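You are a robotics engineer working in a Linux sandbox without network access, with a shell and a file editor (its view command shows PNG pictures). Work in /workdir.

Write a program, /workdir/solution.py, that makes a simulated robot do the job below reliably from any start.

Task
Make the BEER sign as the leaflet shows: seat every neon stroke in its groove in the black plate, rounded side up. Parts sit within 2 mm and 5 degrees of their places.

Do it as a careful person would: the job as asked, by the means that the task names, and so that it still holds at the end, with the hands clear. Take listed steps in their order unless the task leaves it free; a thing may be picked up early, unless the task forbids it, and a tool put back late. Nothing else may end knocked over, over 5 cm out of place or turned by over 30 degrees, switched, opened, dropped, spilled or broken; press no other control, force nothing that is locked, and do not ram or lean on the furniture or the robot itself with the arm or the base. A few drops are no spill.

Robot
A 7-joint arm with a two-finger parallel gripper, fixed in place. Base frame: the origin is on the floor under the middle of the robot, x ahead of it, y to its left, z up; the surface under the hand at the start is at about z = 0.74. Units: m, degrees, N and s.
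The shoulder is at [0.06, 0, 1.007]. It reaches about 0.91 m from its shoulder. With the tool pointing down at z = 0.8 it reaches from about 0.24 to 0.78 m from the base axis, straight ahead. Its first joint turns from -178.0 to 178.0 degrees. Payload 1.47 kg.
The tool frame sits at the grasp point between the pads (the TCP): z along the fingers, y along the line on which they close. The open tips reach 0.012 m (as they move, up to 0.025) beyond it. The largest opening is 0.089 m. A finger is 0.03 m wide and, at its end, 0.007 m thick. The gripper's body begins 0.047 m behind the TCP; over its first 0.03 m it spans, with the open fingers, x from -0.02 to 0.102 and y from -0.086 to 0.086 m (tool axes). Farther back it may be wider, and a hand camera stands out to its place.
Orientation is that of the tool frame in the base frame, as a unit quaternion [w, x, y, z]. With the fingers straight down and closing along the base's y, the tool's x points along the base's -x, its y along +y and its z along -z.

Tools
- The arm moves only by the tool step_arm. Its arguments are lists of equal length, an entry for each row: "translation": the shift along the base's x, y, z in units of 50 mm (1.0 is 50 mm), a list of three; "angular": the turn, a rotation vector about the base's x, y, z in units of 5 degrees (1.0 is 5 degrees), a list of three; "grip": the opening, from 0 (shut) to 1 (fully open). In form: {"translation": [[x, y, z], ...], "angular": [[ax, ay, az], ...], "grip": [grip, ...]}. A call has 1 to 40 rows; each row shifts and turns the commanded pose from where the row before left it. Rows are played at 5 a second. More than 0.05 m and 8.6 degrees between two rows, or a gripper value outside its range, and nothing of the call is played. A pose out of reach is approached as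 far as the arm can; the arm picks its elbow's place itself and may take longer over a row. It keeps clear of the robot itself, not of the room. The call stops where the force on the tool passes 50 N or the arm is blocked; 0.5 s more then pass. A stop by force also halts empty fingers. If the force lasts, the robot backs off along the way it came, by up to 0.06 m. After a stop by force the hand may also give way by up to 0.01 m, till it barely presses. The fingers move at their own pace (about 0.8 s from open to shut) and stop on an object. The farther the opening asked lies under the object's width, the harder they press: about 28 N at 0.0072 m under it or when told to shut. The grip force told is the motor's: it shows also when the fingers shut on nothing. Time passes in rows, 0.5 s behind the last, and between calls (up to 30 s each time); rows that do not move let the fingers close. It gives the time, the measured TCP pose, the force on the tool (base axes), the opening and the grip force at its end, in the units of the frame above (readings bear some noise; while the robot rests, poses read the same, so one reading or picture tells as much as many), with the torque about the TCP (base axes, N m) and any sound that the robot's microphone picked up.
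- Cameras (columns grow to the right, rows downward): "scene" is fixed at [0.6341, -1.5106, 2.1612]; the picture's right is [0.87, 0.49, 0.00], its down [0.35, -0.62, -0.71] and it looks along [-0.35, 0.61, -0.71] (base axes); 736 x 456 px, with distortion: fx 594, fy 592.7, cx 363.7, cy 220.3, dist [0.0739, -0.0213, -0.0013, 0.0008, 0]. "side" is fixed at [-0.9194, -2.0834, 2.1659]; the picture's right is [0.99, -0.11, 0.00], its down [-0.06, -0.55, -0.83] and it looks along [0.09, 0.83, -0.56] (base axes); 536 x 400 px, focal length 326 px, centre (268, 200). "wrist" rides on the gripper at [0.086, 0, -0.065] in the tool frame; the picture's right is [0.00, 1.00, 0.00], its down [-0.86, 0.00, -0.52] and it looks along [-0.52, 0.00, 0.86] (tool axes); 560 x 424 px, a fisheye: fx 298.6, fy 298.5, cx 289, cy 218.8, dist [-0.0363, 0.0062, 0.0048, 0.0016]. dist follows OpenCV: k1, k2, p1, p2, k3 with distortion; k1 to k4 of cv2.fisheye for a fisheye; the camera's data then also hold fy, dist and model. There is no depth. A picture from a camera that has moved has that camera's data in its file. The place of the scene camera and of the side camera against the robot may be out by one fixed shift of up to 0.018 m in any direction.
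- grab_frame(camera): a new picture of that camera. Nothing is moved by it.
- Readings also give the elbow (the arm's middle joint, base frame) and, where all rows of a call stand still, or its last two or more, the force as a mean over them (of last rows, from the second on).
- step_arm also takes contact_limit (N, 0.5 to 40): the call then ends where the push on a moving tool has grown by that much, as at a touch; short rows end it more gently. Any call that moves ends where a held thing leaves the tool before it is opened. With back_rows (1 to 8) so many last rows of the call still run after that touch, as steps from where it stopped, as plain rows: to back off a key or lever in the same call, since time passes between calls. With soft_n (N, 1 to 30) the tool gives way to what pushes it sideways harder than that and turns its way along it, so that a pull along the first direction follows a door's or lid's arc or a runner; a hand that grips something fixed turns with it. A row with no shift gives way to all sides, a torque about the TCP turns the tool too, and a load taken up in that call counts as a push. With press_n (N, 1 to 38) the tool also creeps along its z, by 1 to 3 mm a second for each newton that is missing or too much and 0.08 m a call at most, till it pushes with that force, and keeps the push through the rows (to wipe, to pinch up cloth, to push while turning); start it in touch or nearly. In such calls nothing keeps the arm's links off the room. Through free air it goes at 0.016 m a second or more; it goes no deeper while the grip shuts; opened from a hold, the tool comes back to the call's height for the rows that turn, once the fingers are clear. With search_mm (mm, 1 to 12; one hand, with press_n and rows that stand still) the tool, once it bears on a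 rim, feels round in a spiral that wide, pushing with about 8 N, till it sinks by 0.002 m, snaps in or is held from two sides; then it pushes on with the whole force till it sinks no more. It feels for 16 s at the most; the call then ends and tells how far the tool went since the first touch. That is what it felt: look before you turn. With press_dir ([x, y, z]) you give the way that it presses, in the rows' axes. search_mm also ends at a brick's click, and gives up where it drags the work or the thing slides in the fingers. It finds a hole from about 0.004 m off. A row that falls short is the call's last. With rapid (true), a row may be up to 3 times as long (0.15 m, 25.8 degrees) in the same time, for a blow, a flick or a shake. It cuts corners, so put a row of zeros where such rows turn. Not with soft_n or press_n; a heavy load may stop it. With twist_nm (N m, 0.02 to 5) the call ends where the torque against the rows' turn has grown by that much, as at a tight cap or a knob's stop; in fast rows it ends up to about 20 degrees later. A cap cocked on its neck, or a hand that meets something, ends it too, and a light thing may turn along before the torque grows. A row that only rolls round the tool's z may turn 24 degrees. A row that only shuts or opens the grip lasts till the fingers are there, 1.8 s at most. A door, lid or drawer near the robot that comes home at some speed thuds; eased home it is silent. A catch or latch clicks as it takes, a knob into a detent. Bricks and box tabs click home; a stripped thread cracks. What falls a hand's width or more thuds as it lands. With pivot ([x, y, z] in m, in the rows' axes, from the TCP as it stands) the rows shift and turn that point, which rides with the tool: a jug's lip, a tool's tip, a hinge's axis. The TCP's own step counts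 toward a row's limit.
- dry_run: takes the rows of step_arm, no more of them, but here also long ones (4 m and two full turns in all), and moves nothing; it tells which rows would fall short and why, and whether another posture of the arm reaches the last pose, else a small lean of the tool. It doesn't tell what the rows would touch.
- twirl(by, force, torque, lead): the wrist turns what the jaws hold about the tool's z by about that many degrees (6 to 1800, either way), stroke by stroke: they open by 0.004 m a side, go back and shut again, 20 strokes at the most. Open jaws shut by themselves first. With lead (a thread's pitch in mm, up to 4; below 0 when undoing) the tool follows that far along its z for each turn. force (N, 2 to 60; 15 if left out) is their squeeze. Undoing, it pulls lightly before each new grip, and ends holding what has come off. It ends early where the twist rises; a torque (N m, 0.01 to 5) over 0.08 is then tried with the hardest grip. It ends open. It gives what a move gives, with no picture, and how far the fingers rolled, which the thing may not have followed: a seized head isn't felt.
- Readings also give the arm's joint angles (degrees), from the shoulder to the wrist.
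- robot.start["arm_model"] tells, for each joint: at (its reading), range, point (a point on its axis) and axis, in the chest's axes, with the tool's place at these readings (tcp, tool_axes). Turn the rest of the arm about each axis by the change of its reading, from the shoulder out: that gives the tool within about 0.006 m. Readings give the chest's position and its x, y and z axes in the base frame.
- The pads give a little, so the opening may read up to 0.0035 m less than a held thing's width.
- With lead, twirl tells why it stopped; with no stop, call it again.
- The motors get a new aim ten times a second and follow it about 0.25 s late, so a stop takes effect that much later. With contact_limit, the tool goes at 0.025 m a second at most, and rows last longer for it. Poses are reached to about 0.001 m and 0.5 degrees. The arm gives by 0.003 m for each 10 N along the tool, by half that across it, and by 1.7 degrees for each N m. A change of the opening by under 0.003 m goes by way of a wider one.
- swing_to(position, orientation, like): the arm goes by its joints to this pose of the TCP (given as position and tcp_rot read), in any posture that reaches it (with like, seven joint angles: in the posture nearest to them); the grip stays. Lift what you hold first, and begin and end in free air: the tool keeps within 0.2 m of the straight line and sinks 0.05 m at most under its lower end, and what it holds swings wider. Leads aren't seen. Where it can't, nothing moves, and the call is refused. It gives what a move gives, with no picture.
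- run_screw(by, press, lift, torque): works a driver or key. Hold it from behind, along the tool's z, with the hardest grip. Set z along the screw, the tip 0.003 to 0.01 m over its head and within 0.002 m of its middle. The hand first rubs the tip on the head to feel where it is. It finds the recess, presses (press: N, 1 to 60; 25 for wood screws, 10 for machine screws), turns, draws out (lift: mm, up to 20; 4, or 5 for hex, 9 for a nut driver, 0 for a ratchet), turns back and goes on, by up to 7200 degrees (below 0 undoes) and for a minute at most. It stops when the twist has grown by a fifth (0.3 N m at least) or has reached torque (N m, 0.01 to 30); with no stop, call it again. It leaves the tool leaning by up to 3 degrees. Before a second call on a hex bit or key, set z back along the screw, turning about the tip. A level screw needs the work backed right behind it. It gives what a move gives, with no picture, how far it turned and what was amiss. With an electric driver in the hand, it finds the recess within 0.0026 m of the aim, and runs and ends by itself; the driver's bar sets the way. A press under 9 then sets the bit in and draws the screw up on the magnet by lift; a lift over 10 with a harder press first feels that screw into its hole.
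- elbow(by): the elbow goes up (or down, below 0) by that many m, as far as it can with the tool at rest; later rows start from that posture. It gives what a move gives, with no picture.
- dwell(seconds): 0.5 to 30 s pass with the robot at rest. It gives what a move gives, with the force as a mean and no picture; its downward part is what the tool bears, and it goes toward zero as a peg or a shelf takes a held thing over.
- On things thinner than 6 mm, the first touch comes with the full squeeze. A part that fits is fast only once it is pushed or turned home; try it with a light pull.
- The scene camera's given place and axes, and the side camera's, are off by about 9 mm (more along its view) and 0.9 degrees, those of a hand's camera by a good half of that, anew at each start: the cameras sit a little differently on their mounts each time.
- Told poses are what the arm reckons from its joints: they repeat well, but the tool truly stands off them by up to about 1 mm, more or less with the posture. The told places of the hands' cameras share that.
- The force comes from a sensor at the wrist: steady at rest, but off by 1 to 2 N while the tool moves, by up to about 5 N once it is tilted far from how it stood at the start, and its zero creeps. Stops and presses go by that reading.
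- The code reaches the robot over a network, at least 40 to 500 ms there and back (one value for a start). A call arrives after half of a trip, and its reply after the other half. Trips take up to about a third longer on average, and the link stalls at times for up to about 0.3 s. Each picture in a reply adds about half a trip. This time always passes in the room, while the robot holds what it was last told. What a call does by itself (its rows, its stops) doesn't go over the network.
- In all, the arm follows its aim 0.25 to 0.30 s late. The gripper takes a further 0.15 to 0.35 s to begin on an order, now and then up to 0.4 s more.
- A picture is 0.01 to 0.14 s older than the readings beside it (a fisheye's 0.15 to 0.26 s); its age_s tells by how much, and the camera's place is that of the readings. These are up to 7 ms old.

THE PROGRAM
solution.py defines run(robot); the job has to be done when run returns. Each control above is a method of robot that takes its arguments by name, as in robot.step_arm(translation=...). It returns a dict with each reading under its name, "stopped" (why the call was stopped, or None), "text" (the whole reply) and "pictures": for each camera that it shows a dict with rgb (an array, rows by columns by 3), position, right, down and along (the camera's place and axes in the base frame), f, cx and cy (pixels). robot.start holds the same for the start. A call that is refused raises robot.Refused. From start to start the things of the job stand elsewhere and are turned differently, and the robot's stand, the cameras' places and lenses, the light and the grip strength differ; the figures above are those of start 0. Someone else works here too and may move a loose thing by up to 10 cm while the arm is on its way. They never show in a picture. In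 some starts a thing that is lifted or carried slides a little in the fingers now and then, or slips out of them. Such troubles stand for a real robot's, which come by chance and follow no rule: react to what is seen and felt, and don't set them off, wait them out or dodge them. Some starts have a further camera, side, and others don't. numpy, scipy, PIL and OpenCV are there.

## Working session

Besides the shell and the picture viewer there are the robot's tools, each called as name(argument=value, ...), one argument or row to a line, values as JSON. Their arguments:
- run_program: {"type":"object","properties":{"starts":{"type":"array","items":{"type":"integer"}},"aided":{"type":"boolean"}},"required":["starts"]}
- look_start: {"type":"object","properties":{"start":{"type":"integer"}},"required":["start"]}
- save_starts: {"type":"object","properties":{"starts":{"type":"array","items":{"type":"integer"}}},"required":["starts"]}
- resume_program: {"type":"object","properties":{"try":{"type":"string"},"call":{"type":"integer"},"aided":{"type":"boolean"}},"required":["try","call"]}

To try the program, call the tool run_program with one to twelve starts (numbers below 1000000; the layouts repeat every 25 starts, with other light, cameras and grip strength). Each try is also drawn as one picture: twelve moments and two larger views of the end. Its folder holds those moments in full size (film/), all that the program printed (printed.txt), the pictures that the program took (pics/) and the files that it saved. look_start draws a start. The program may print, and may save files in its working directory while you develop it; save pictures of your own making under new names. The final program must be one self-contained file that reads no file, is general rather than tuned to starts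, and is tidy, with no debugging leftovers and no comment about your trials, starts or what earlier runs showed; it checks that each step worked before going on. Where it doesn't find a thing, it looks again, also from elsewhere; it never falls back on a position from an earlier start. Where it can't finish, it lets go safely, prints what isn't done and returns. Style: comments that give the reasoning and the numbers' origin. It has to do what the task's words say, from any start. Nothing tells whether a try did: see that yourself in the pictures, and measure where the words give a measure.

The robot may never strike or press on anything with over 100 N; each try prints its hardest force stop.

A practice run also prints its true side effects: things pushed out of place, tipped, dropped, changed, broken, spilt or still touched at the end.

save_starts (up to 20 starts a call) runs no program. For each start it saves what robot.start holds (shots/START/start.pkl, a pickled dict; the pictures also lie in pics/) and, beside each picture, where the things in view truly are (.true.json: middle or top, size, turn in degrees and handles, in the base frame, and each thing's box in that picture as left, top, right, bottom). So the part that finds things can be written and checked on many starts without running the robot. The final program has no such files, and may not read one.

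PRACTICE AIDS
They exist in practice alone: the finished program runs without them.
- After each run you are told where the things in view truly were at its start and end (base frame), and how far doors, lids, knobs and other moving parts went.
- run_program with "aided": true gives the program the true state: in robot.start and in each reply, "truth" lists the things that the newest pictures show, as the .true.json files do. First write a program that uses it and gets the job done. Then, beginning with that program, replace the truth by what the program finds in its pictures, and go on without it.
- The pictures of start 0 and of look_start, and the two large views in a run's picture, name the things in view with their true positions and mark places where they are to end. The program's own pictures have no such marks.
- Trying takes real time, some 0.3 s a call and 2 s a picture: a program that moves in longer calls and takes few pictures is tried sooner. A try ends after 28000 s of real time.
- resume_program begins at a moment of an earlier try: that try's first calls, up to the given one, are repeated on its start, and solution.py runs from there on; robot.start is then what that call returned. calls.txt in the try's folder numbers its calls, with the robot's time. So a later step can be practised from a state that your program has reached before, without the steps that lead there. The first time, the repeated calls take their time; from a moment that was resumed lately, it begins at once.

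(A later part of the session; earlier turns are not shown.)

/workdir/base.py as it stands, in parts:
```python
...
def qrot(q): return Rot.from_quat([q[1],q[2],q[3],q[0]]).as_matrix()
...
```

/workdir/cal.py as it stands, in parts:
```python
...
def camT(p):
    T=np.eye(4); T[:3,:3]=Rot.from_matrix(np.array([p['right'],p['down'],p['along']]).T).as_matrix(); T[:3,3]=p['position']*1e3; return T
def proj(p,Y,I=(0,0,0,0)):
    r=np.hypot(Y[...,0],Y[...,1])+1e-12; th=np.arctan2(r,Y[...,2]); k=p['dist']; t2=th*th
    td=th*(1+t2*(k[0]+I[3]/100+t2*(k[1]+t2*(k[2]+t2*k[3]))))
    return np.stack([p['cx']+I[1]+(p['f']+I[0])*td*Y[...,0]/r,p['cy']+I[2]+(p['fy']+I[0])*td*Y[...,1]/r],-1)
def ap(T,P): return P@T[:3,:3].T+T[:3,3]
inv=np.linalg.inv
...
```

run_program(
  starts=[0],
  aided=true,
)

```text
start 0: the program ran to its end; ended at 259 s after 216 calls; force stops 0; side effects: none; picture: runs/006_start0/film.png
truly, at the start (base frame, m): white neon upright middle [0.329, 0.124, 0.748], turned -169.0 degrees; white neon upright middle [0.504, 0.185, 0.748], turned -83.0 degrees; white neon upright middle [0.3, 0.212, 0.748], turned 88.0 degrees; white neon upright middle [0.452, 0.156, 0.748], turned -110.0 degrees; white neon bow middle [0.645, 0.167, 0.748], turned 147.0 degrees; white neon bow middle [0.631, 0.244, 0.748], turned 7.0 degrees; white neon bow middle [0.707, -0.307, 0.748], turned -164.0 degrees; short white neon bar middle [0.433, -0.445, 0.748], turned 106.0 degrees; short white neon bar middle [0.601, -0.422, 0.748], turned -44.0 degrees; short white neon bar middle [0.387, -0.423, 0.748], turned 136.0 degrees; short white neon bar middle [0.495, -0.314, 0.748], turned -65.0 degrees; short white neon bar middle [0.317, -0.339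, 0.748], turned 41.0 degrees; short white neon bar middle [0.296, -0.396, 0.748], turned 2.0 degrees; white neon leg middle [0.673, -0.393, 0.748], turned -179.0 degrees; long blue neon line middle [0.503, 0.075, 0.748], turned 0.0 degrees; long blue neon line middle [0.5, -0.36, 0.748], turned 0.0 degrees
truly, at the end (base frame, m): white neon upright middle [0.461, 0.015, 0.755], turned 180.0 degrees; white neon upright middle [0.504, 0.185, 0.748], turned -83.0 degrees; white neon upright middle [0.3, 0.212, 0.748], turned 88.0 degrees; white neon bow middle [0.645, 0.167, 0.748], turned 147.0 degrees; white neon bow middle [0.631, 0.244, 0.748], turned 7.0 degrees; white neon bow middle [0.707, -0.307, 0.748], turned -164.0 degrees; short white neon bar middle [0.433, -0.445, 0.748], turned 106.0 degrees; short white neon bar middle [0.601, -0.422, 0.748], turned -44.0 degrees; short white neon bar middle [0.387, -0.423, 0.748], turned 136.0 degrees; short white neon bar middle [0.495, -0.314, 0.748], turned -65.0 degrees; short white neon bar middle [0.46, -0.086, 0.755], turned 90.0 degrees; short white neon bar middle [0.296, -0.396, 0.748], turned 2.0 degrees; white neon leg middle [0.673, -0.393, 0.748], turned -179.0 degrees; long blue neon line middle [0.503, 0.075, 0.748], turned 0.0 degrees; long blue neon line middle [0.5, -0.36, 0.748], turned 0.0 degrees; orange neon arc middle [0.46, 0.273, 0.748], turned -1.0 degrees
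 0.7757] err mm [-1.39 -0.66  2.48] deg [-0.41  0.24 -0.16] F [-3.73, -0.99, 6.16] T [-0.08, 0.14, 0.07] w 0.0081 28.1 {}
[0.461, -0.085, 0.7782]
down t 203.7 cmd [ 0.4624 -0.0843  0.7747] err mm [-1.29 -0.56  3.38] deg [-0.49  0.16 -0.16] F [-4.98, -0.66, 8.75] T [-0.14, 0.14, 0.06] w 0.0081 28.0 {}
[0.4611, -0.0849, 0.7781]
down t 205.1 cmd [ 0.4624 -0.0843  0.7737] err mm [-1.29 -0.56  4.38] deg [-0.49  0.16 -0.16] F [-6.05, -0.41, 11.11] T [-0.15, 0.15, 0.07] w 0.0081 27.6 {}
[0.4611, -0.0849, 0.7781]
down t 206.5 cmd [ 0.4624 -0.0843  0.7727] err mm [-1.29 -0.56  5.38] deg [-0.49  0.16 -0.16] F [-7.09, -0.12, 13.4] T [-0.15, 0.2, 0.06] w 0.0081 28.1 {}
[0.4611, -0.0849, 0.7781]
down t 207.9 cmd [ 0.4624 -0.0843  0.7717] err mm [-1.19 -0.56  6.38] deg [-0.49  0.16 -0.16] F [-8.23, 0.07, 15.83] T [-0.13, 0.22, 0.06] w 0.0081 27.3 {}
[0.4612, -0.0849, 0.7781]
down t 209.2 cmd [ 0.4624 -0.0843  0.7707] err mm [-1.09 -0.66  7.58] deg [-0.49  0.16 -0.16] F [-9.19, 0.33, 18.18] T [-0.15, 0.25, 0.07] w 0.0081 28.1 {}
[0.4613, -0.085, 0.7783]
unload t 211.0 cmd [ 0.4624 -0.0843  0.7762] err mm [-1.09 -0.66  2.22] deg [-0.41  0.24 -0.16] F [-4.16, -0.72, 6.83] T [-0.13, 0.11, 0.06] w 0.0081 27.7 {}
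open t 212.8 cmd [ 0.4624 -0.0843  0.7762] err mm [-1.19 -0.66  2.32] deg [-0.49  0.16 -0.16] F [0.2, -0.51, 0.54] T [0.06, 0.09, 0.01] w 0.0139 0.1 {}
press [0.4606, -0.0847, 0.794] [0.18, -0.31, 0.21] None
press [0.4605, -0.0846, 0.7929] [0.13, -0.42, 0.33] None
press [0.4605, -0.0846, 0.7919] [0.02, -0.01, 0.58] None
press [0.4606, -0.0846, 0.791] [0.27, -0.02, 0.26] None
press [0.4606, -0.0848, 0.79] [-0.02, -0.11, 0.27] None
press [0.4606, -0.0849, 0.7889] [0.15, -0.18, 0.01] None
press [0.4607, -0.0847, 0.788] [0.21, -0.21, 0.27] None
press [0.4605, -0.0847, 0.787] [0.18, -0.34, 0.64] None
press [0.4606, -0.0847, 0.7869] [-0.06, -0.03, 2.67] None
press [0.4607, -0.0847, 0.7868] [-0.79, 0.14, 5.3] None
press [0.4609, -0.0848, 0.7867] [-2.02, 0.33, 7.54] None
press [0.4615, -0.0848, 0.7868] [-2.98, 0.69, 9.73] None
press [0.4617, -0.0849, 0.7868] [-2.77, 1.54, 11.44] None
press [0.4622, -0.0849, 0.7866] [-2.54, 0.2, 13.0] None
press [0.4626, -0.0849, 0.7867] [-3.43, 0.78, 15.69] None
press [0.4628, -0.085, 0.7868] [-4.43, 1.11, 17.89] None
press [0.4627, -0.085, 0.7868] [-4.64, 2.21, 19.69] None
press [0.4628, -0.085, 0.7868] [-5.48, 2.48, 21.84] None
press [0.463, -0.085, 0.7868] [-6.16, 2.62, 23.92] None
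press [0.4632, -0.085, 0.7869] [-7.32, 2.97, 26.39] None
```

```bash
cd /workdir; sed -E 's/ +/ /g; s/cmd \[[^]]*\]//' runs/006_start0/printed.txt; python3 -c "
import pickle,cv2,numpy as np
L=pickle.load(open('runs/006_start0/log.pkl','rb'))
I=[l[2]['pictures']['wrist']['rgb'][70:330,190:390,::-1] for l in L]
g=lambda i:cv2.resize((255*(i/255.)**.7).astype(np.uint8),None,fx=1.6,fy=1.6,interpolation=cv2.INTER_CUBIC)
cv2.imwrite('v/a.png',np.vstack([np.hstack([g(I[j*9+i]) for i in (0,1,3,5,6,8)]) for j in range(2)]))
"
```

```text
low t 37.3  err mm [ 0.14 -0.74 0.98] deg [ 0.24 -0.09 0.02] F [0.3, -0.2, 0.6] T [0.03, 0.05, 0.01] w 0.0201 0.0 {}
grip t 40.6  err mm [ 0.14 -0.74 1.08] deg [ 0.25 -0.21 0.02] F [0.28, -0.2, 0.46] T [0.01, 0.03, 0.0] w 0.0081 28.4 {}
lift t 44.3  err mm [ 0.22 -0.41 0.28] deg [0.11 0.01 0.02] F [0.3, 0.1, -0.2] T [-0.02, 0.05, 0.0] w 0.0081 27.7 {}
hover t 60.7  err mm [ 0.38 -0.63 0.1 ] deg [0. 0.23 0. ] F [0.2, 0.0, 0.1] T [0.0, 0.04, 0.0] w 0.0081 28.0 {}
down t 62.5  err mm [ 0.48 -0.23 0.3 ] deg [0. 0.23 0. ] F [0.28, -0.07, 0.26] T [0.0, 0.05, 0.0] w 0.0081 27.6 {}
[0.4613, 0.016, 0.7838]
down t 63.9  err mm [ 0.68 -0.43 0.9 ] deg [ 0. 0. -0.11] F [0.29, -0.4, 1.13] T [0.0, -0.03, -0.02] w 0.0081 27.8 {}
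[0.4615, 0.0158, 0.7834]
down t 65.2  err mm [ 0.48 -0.53 1.8 ] deg [-0.11 0. -0.11] F [0.73, -0.9, 1.56] T [-0.02, -0.03, -0.04] w 0.0081 28.1 {}
[0.4613, 0.0157, 0.7833]
down t 66.6  err mm [ 0.58 -1.13 2.3 ] deg [-0.11 0. -0.11] F [-1.16, -1.18, 4.95] T [-0.05, -0.03, -0.01] w 0.0081 28.1 {}
[0.4614, 0.0151, 0.7828]
down t 68.0  err mm [ 0.48 -1.23 3.1 ] deg [-0.23 0. -0.11] F [-1.39, -2.29, 6.58] T [-0.09, -0.01, 0.01] w 0.0081 28.0 {}
[0.4613, 0.015, 0.7826]
down t 69.4  err mm [ 0.28 -1.43 3.9 ] deg [-0.11 0. -0.11] F [-1.93, -2.51, 7.14] T [-0.09, 0.04, 0.08] w 0.0081 27.9 {}
[0.4611, 0.0148, 0.7824]
down t 70.7  err mm [ 0.08 -1.43 1.1 ] deg [-0.23 0.11 0. ] F [-0.68, -3.22, 2.68] T [-0.09, 0.01, 0.05] w 0.0081 28.0 {}
[0.4609, 0.0148, 0.7786]
down t 72.1  err mm [ 0.18 -1.43 1.9 ] deg [-0.23 0. 0. ] F [-2.36, -3.39, 5.3] T [-0.06, -0.04, 0.04] w 0.0081 28.1 {}
[0.461, 0.0148, 0.7784]
down t 73.5  err mm [ 0.28 -1.43 2.9 ] deg [-0.23 -0.11 0. ] F [-2.03, -3.36, 5.23] T [-0.09, -0.08, 0.05] w 0.0081 27.5 {}
[0.4611, 0.0148, 0.7784]
down t 74.9  err mm [ 0.28 -1.43 3.9 ] deg [-0.23 -0.11 0. ] F [-1.98, -2.59, 7.33] T [-0.06, -0.02, 0.03] w 0.0081 28.1 {}
[0.4611, 0.0148, 0.7784]
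down t 76.4  err mm [ 0.38 -1.43 4.8 ] deg [-0.23 -0.11 0. ] F [-3.01, -2.57, 9.74] T [-0.05, 0.01, 0.03] w 0.0081 27.3 {}
[0.4612, 0.0148, 0.7783]
down t 77.8  err mm [ 0.38 -1.43 5.8 ] deg [-0.23 -0.11 0. ] F [-4.1, -2.56, 12.19] T [-0.09, 0.01, 0.02] w 0.0081 28.1 {}
[0.4612, 0.0148, 0.7783]
down t 79.2  err mm [ 0.38 -1.43 6.8 ] deg [-0.23 -0.11 0. ] F [-5.24, -2.61, 14.6] T [-0.05, 0.07, 0.04] w 0.0081 28.0 {}
[0.4612, 0.0148, 0.7783]
down t 80.5  err mm [ 0.38 -1.43 7.8 ] deg [-0.23 -0.11 0. ] F [-6.28, -2.6, 16.91] T [-0.07, 0.08, 0.04] w 0.0081 28.0 {}
[0.4612, 0.0148, 0.7783]
unload t 82.3  err mm [ 0.38 -1.43 2.8 ] deg [-0.23 -0.11 0. ] F [-1.11, -2.41, 5.36] T [-0.08, -0.04, 0.03] w 0.0081 27.7 {}
open t 84.1  err mm [ 0.28 -1.33 2.7 ] deg [-0.23 -0.11 0. ] F [0.16, -0.27, 0.44] T [0.01, 0.01, 0.01] w 0.0139 0.1 {}
press [0.4614, 0.0155, 0.7947] [0.27, -0.03, 0.3] None
press [0.4611, 0.0156, 0.7937] [0.39, -0.09, 0.49] None
press [0.4611, 0.0156, 0.7928] [0.16, 0.02, 0.22] None
press [0.4612, 0.0154, 0.7918] [0.34, -0.06, 0.35] None
press [0.4611, 0.0155, 0.7906] [0.58, -0.23, 0.35] None
press [0.4611, 0.0155, 0.7896] [0.47, -0.09, 0.44] None
press [0.4611, 0.0153, 0.7887] [0.26, -0.03, 0.34] None
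press [0.4613, 0.0155, 0.7876] [0.08, 0.0, 0.46] None
press [0.4613, 0.0158, 0.7869] [-0.68, -0.13, 2.67] None
press [0.4613, 0.0158, 0.7867] [-1.56, -0.19, 4.86] None
press [0.4613, 0.0158, 0.7867] [-2.7, -0.18, 7.47] None
press [0.4614, 0.0158, 0.7867] [-2.77, -0.13, 7.71] None
press [0.4614, 0.0158, 0.7867] [-3.89, -0.24, 10.18] None
press [0.4614, 0.0158, 0.7866] [-4.92, -0.28, 12.48] None
press [0.4614, 0.0158, 0.7866] [-6.0, -0.32, 14.89] None
press [0.4614, 0.0158, 0.7866] [-7.03, -0.24, 17.24] None
press [0.4615, 0.0159, 0.7866] [-8.13, -0.27, 19.59] None
press [0.4615, 0.0159, 0.7866] [-9.29, -0.33, 21.92] None
press [0.4616, 0.0159, 0.7866] [-10.45, -0.36, 24.39] None
press [0.4616, 0.0159, 0.7866] [-11.51, -0.44, 26.69] None
low t 176.4  err mm [-0.38 -0.18 0.99] deg [0.11 0.04 0.11] F [0.2, -0.3, 0.2] T [0.04, 0.02, 0.0] w 0.0201 0.1 {}
grip t 179.7  err mm [-0.38 -0.18 0.99] deg [0.11 0.04 0.11] F [0.13, -0.4, 0.53] T [0.06, 0.01, 0.0] w 0.0081 27.9 {}
lift t 181.2  err mm [-0.48 -1.28 0.69] deg [0.11 0.04 0.11] F [0.1, -0.1, 0.0] T [0.01, 0.02, 0.0] w 0.0081 27.4 {}
hover t 189.6  err mm [-0.39 -0.46 0.28] deg [-0.16 0. -0.32] F [0.3, -0.5, 0.3] T [0.08, 0.03, 0.02] w 0.0081 27.9 {}
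down t 191.4  err mm [-0.49 -0.26 0.48] deg [-0.16 0. -0.32] F [0.12, -0.41, 0.16] T [0.05, 0.02, 0.01] w 0.0081 27.7 {}
[0.4619, -0.0846, 0.7842]
down t 192.7  err mm [-0.49 -0.16 0.78] deg [-0.16 0. -0.32] F [-0.18, -0.07, 0.67] T [0.01, 0.02, 0.0] w 0.0081 28.0 {}
[0.4619, -0.0845, 0.7835]
down t 194.1  err mm [-0.59 -0.16 1.48] deg [-0.32 0. -0.32] F [-0.9, 0.22, 2.71] T [-0.07, 0.06, -0.01] w 0.0081 27.6 {}
[0.4618, -0.0845, 0.7832]
down t 195.5  err mm [-0.99 -0.46 1.78] deg [-0.32 0.16 -0.32] F [-1.81, 0.36, 5.11] T [-0.07, 0.05, -0.03] w 0.0081 29.0 {}
[0.4614, -0.0848, 0.7825]
down t 196.9  err mm [-1.09 -0.56 2.58] deg [-0.24 0.24 -0.32] F [-3.31, -0.53, 6.11] T [0.06, 0.1, 0.06] w 0.0081 28.2 {}
[0.4613, -0.0849, 0.7823]
down t 198.2  err mm [-1.59 -0.76 0.98] deg [-0.16 0.16 -0.32] F [-3.34, -0.98, 4.38] T [-0.03, 0.1, 0.06] w 0.0081 27.9 {}
[0.4608, -0.0851, 0.7797]
down t 199.6  err mm [-1.39 -0.76 0.88] deg [-0.16 0.16 -0.32] F [-2.07, -1.22, 2.44] T [0.01, 0.11, 0.05] w 0.0081 27.9 {}
[0.461, -0.0851, 0.7786]
down t 201.0  err mm [-1.39 -0.66 1.58] deg [-0.32 0.16 -0.16] F [-2.35, -1.29, 3.15] T [-0.06, 0.1, 0.06] w 0.0081 27.9 {}
[0.461, -0.085, 0.7783]
down t 202.4  err mm [-1.39 -0.66 2.48] deg [-0.41 0.24 -0.16] F [-3.73, -0.99, 6.16] T [-0.08, 0.14, 0.07] w 0.0081 28.1 {}
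[0.461, -0.085, 0.7782]
down t 203.7  err mm [-1.29 -0.56 3.38] deg [-0.49 0.16 -0.16] F [-4.98, -0.66, 8.75] T [-0.14, 0.14, 0.06] w 0.0081 28.0 {}
[0.4611, -0.0849, 0.7781]
down t 205.1  err mm [-1.29 -0.56 4.38] deg [-0.49 0.16 -0.16] F [-6.05, -0.41, 11.11] T [-0.15, 0.15, 0.07] w 0.0081 27.6 {}
[0.4611, -0.0849, 0.7781]
down t 206.5  err mm [-1.29 -0.56 5.38] deg [-0.49 0.16 -0.16] F [-7.09, -0.12, 13.4] T [-0.15, 0.2, 0.06] w 0.0081 28.1 {}
[0.4611, -0.0849, 0.7781]
down t 207.9  err mm [-1.19 -0.56 6.38] deg [-0.49 0.16 -0.16] F [-8.23, 0.07, 15.83] T [-0.13, 0.22, 0.06] w 0.0081 27.3 {}
[0.4612, -0.0849, 0.7781]
down t 209.2  err mm [-1.09 -0.66 7.58] deg [-0.49 0.16 -0.16] F [-9.19, 0.33, 18.18] T [-0.15, 0.25, 0.07] w 0.0081 28.1 {}
[0.4613, -0.085, 0.7783]
unload t 211.0  err mm [-1.09 -0.66 2.22] deg [-0.41 0.24 -0.16] F [-4.16, -0.72, 6.83] T [-0.13, 0.11, 0.06] w 0.0081 27.7 {}
open t 212.8  err mm [-1.19 -0.66 2.32] deg [-0.49 0.16 -0.16] F [0.2, -0.51, 0.54] T [0.06, 0.09, 0.01] w 0.0139 0.1 {}
press [0.4606, -0.0847, 0.794] [0.18, -0.31, 0.21] None
press [0.4605, -0.0846, 0.7929] [0.13, -0.42, 0.33] None
press [0.4605, -0.0846, 0.7919] [0.02, -0.01, 0.58] None
press [0.4606, -0.0846, 0.791] [0.27, -0.02, 0.26] None
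press [0.4606, -0.0848, 0.79] [-0.02, -0.11, 0.27] None
press [0.4606, -0.0849, 0.7889] [0.15, -0.18, 0.01] None
press [0.4607, -0.0847, 0.788] [0.21, -0.21, 0.27] None
press [0.4605, -0.0847, 0.787] [0.18, -0.34, 0.64] None
press [0.4606, -0.0847, 0.7869] [-0.06, -0.03, 2.67] None
press [0.4607, -0.0847, 0.7868] [-0.79, 0.14, 5.3] None
press [0.4609, -0.0848, 0.7867] [-2.02, 0.33, 7.54] None
press [0.4615, -0.0848, 0.7868] [-2.98, 0.69, 9.73] None
press [0.4617, -0.0849, 0.7868] [-2.77, 1.54, 11.44] None
press [0.4622, -0.0849, 0.7866] [-2.54, 0.2, 13.0] None
press [0.4626, -0.0849, 0.7867] [-3.43, 0.78, 15.69] None
press [0.4628, -0.085, 0.7868] [-4.43, 1.11, 17.89] None
press [0.4627, -0.085, 0.7868] [-4.64, 2.21, 19.69] None
press [0.4628, -0.085, 0.7868] [-5.48, 2.48, 21.84] None
press [0.463, -0.085, 0.7868] [-6.16, 2.62, 23.92] None
press [0.4632, -0.085, 0.7869] [-7.32, 2.97, 26.39] None
```

View /workdir/v/a.png

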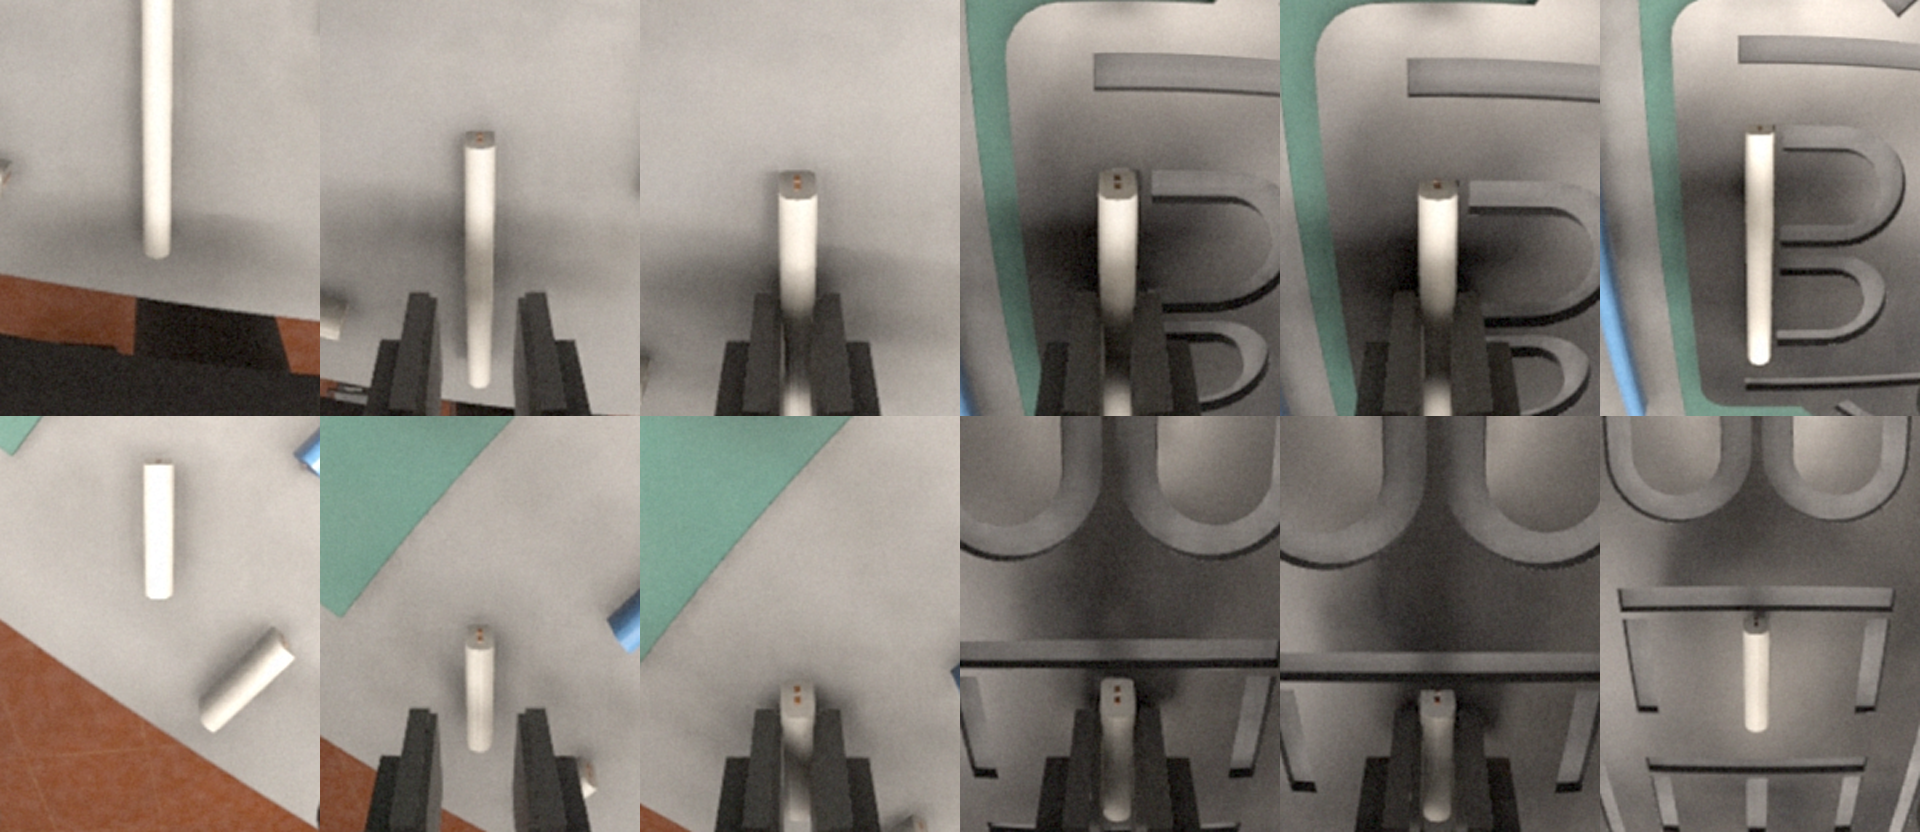

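```bash
cd /workdir; df -h . | tail -1; cat > t2.py <<'EOF'
from cal import *
X,Tp,I,m=pickle.load(open('cal0.pkl','rb'))
L=pickle.load(open('runs/003_start0/log.pkl','rb'))
P=[l[2]['pictures']['wrist'] for l in L]
f=lambda u,v:np.array([559-u/1.7,423-v/1.7])
for a,b in (((782,143),(1550-952,112)),((704,531),(1517-952,543)),((197,545),(1045-952,523))):
    r=least_squares(lambda x:np.r_[proj(P[1],ap(inv(camT(P[1])@X),x),I)-f(*a),proj(P[2],ap(inv(camT(P[2])@X),x),I)-f(*b)],[800,-100,800]); print(r.x,r.fun)
L=pickle.load(open('runs/006_start0/log.pkl','rb'))
from base import qrot
out=[]
for l in (L[0],L[1],L[4]):
    p=l[2]['pictures']['wrist']; T=np.eye(4); T[:3,:3]=qrot(l[1]['tcp_rot']); T[:3,3]=np.array(l[1]['position'])*1e3
    w=l[1]['grip_width']*1e3; tip=-30.1+np.sqrt(55**2-(w/2-8.9)**2)
    im=cv2.resize((255*(p['rgb'][:,:,::-1]/255.)**.5).astype(np.uint8),None,fx=4,fy=4,interpolation=cv2.INTER_CUBIC)
    print(inv(T)@camT(p)@X)
    for x in(-15,15):
        for y in(w/2,w/2+7,-w/2,-w/2-7):
            for z in np.arange(0,61,10):
                q=(proj(p,ap(inv(camT(p)@X)@T,np.array([x,y,tip-z])),I)+.5)*4; cv2.circle(im,(int(q[0]),int(q[1])),3,(0,0,255) if x>0 else (0,255,0),-1)
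    out.append(im[900:,200:900] if w>80 else im[900:,850:1450])
cv2.imwrite('v/a.png',np.hstack(out))
EOF
python3 t2.py
```

```text
/dev/vda        252G  1.5G   80G   2% /
[ 858.36 -253.18 1005.86] [-0.02  0.08  0.01 -0.07]
[ 709.31 -260.89  744.17] [ 0.02  0.14 -0.01 -0.13]
[694.91 158.26 744.58] [-0.  0.  0. -0.]
[[  0.0018  -0.8562  -0.5166  89.32  ]
 [  1.      -0.0002   0.0039  -1.2601]
 [ -0.0034  -0.5166   0.8562 -71.9211]
 [  0.       0.       0.       1.    ]]
[[  0.0027  -0.8561  -0.5168  89.0318]
 [  1.      -0.0001   0.0054  -1.4578]
 [ -0.0047  -0.5168   0.8561 -71.8687]
 [  0.       0.       0.       1.    ]]
[[  0.002   -0.8565  -0.5161  88.7859]
 [  1.      -0.0007   0.005   -1.3591]
 [ -0.0046  -0.5161   0.8565 -72.0633]
 [  0.       0.       0.       1.    ]]
```

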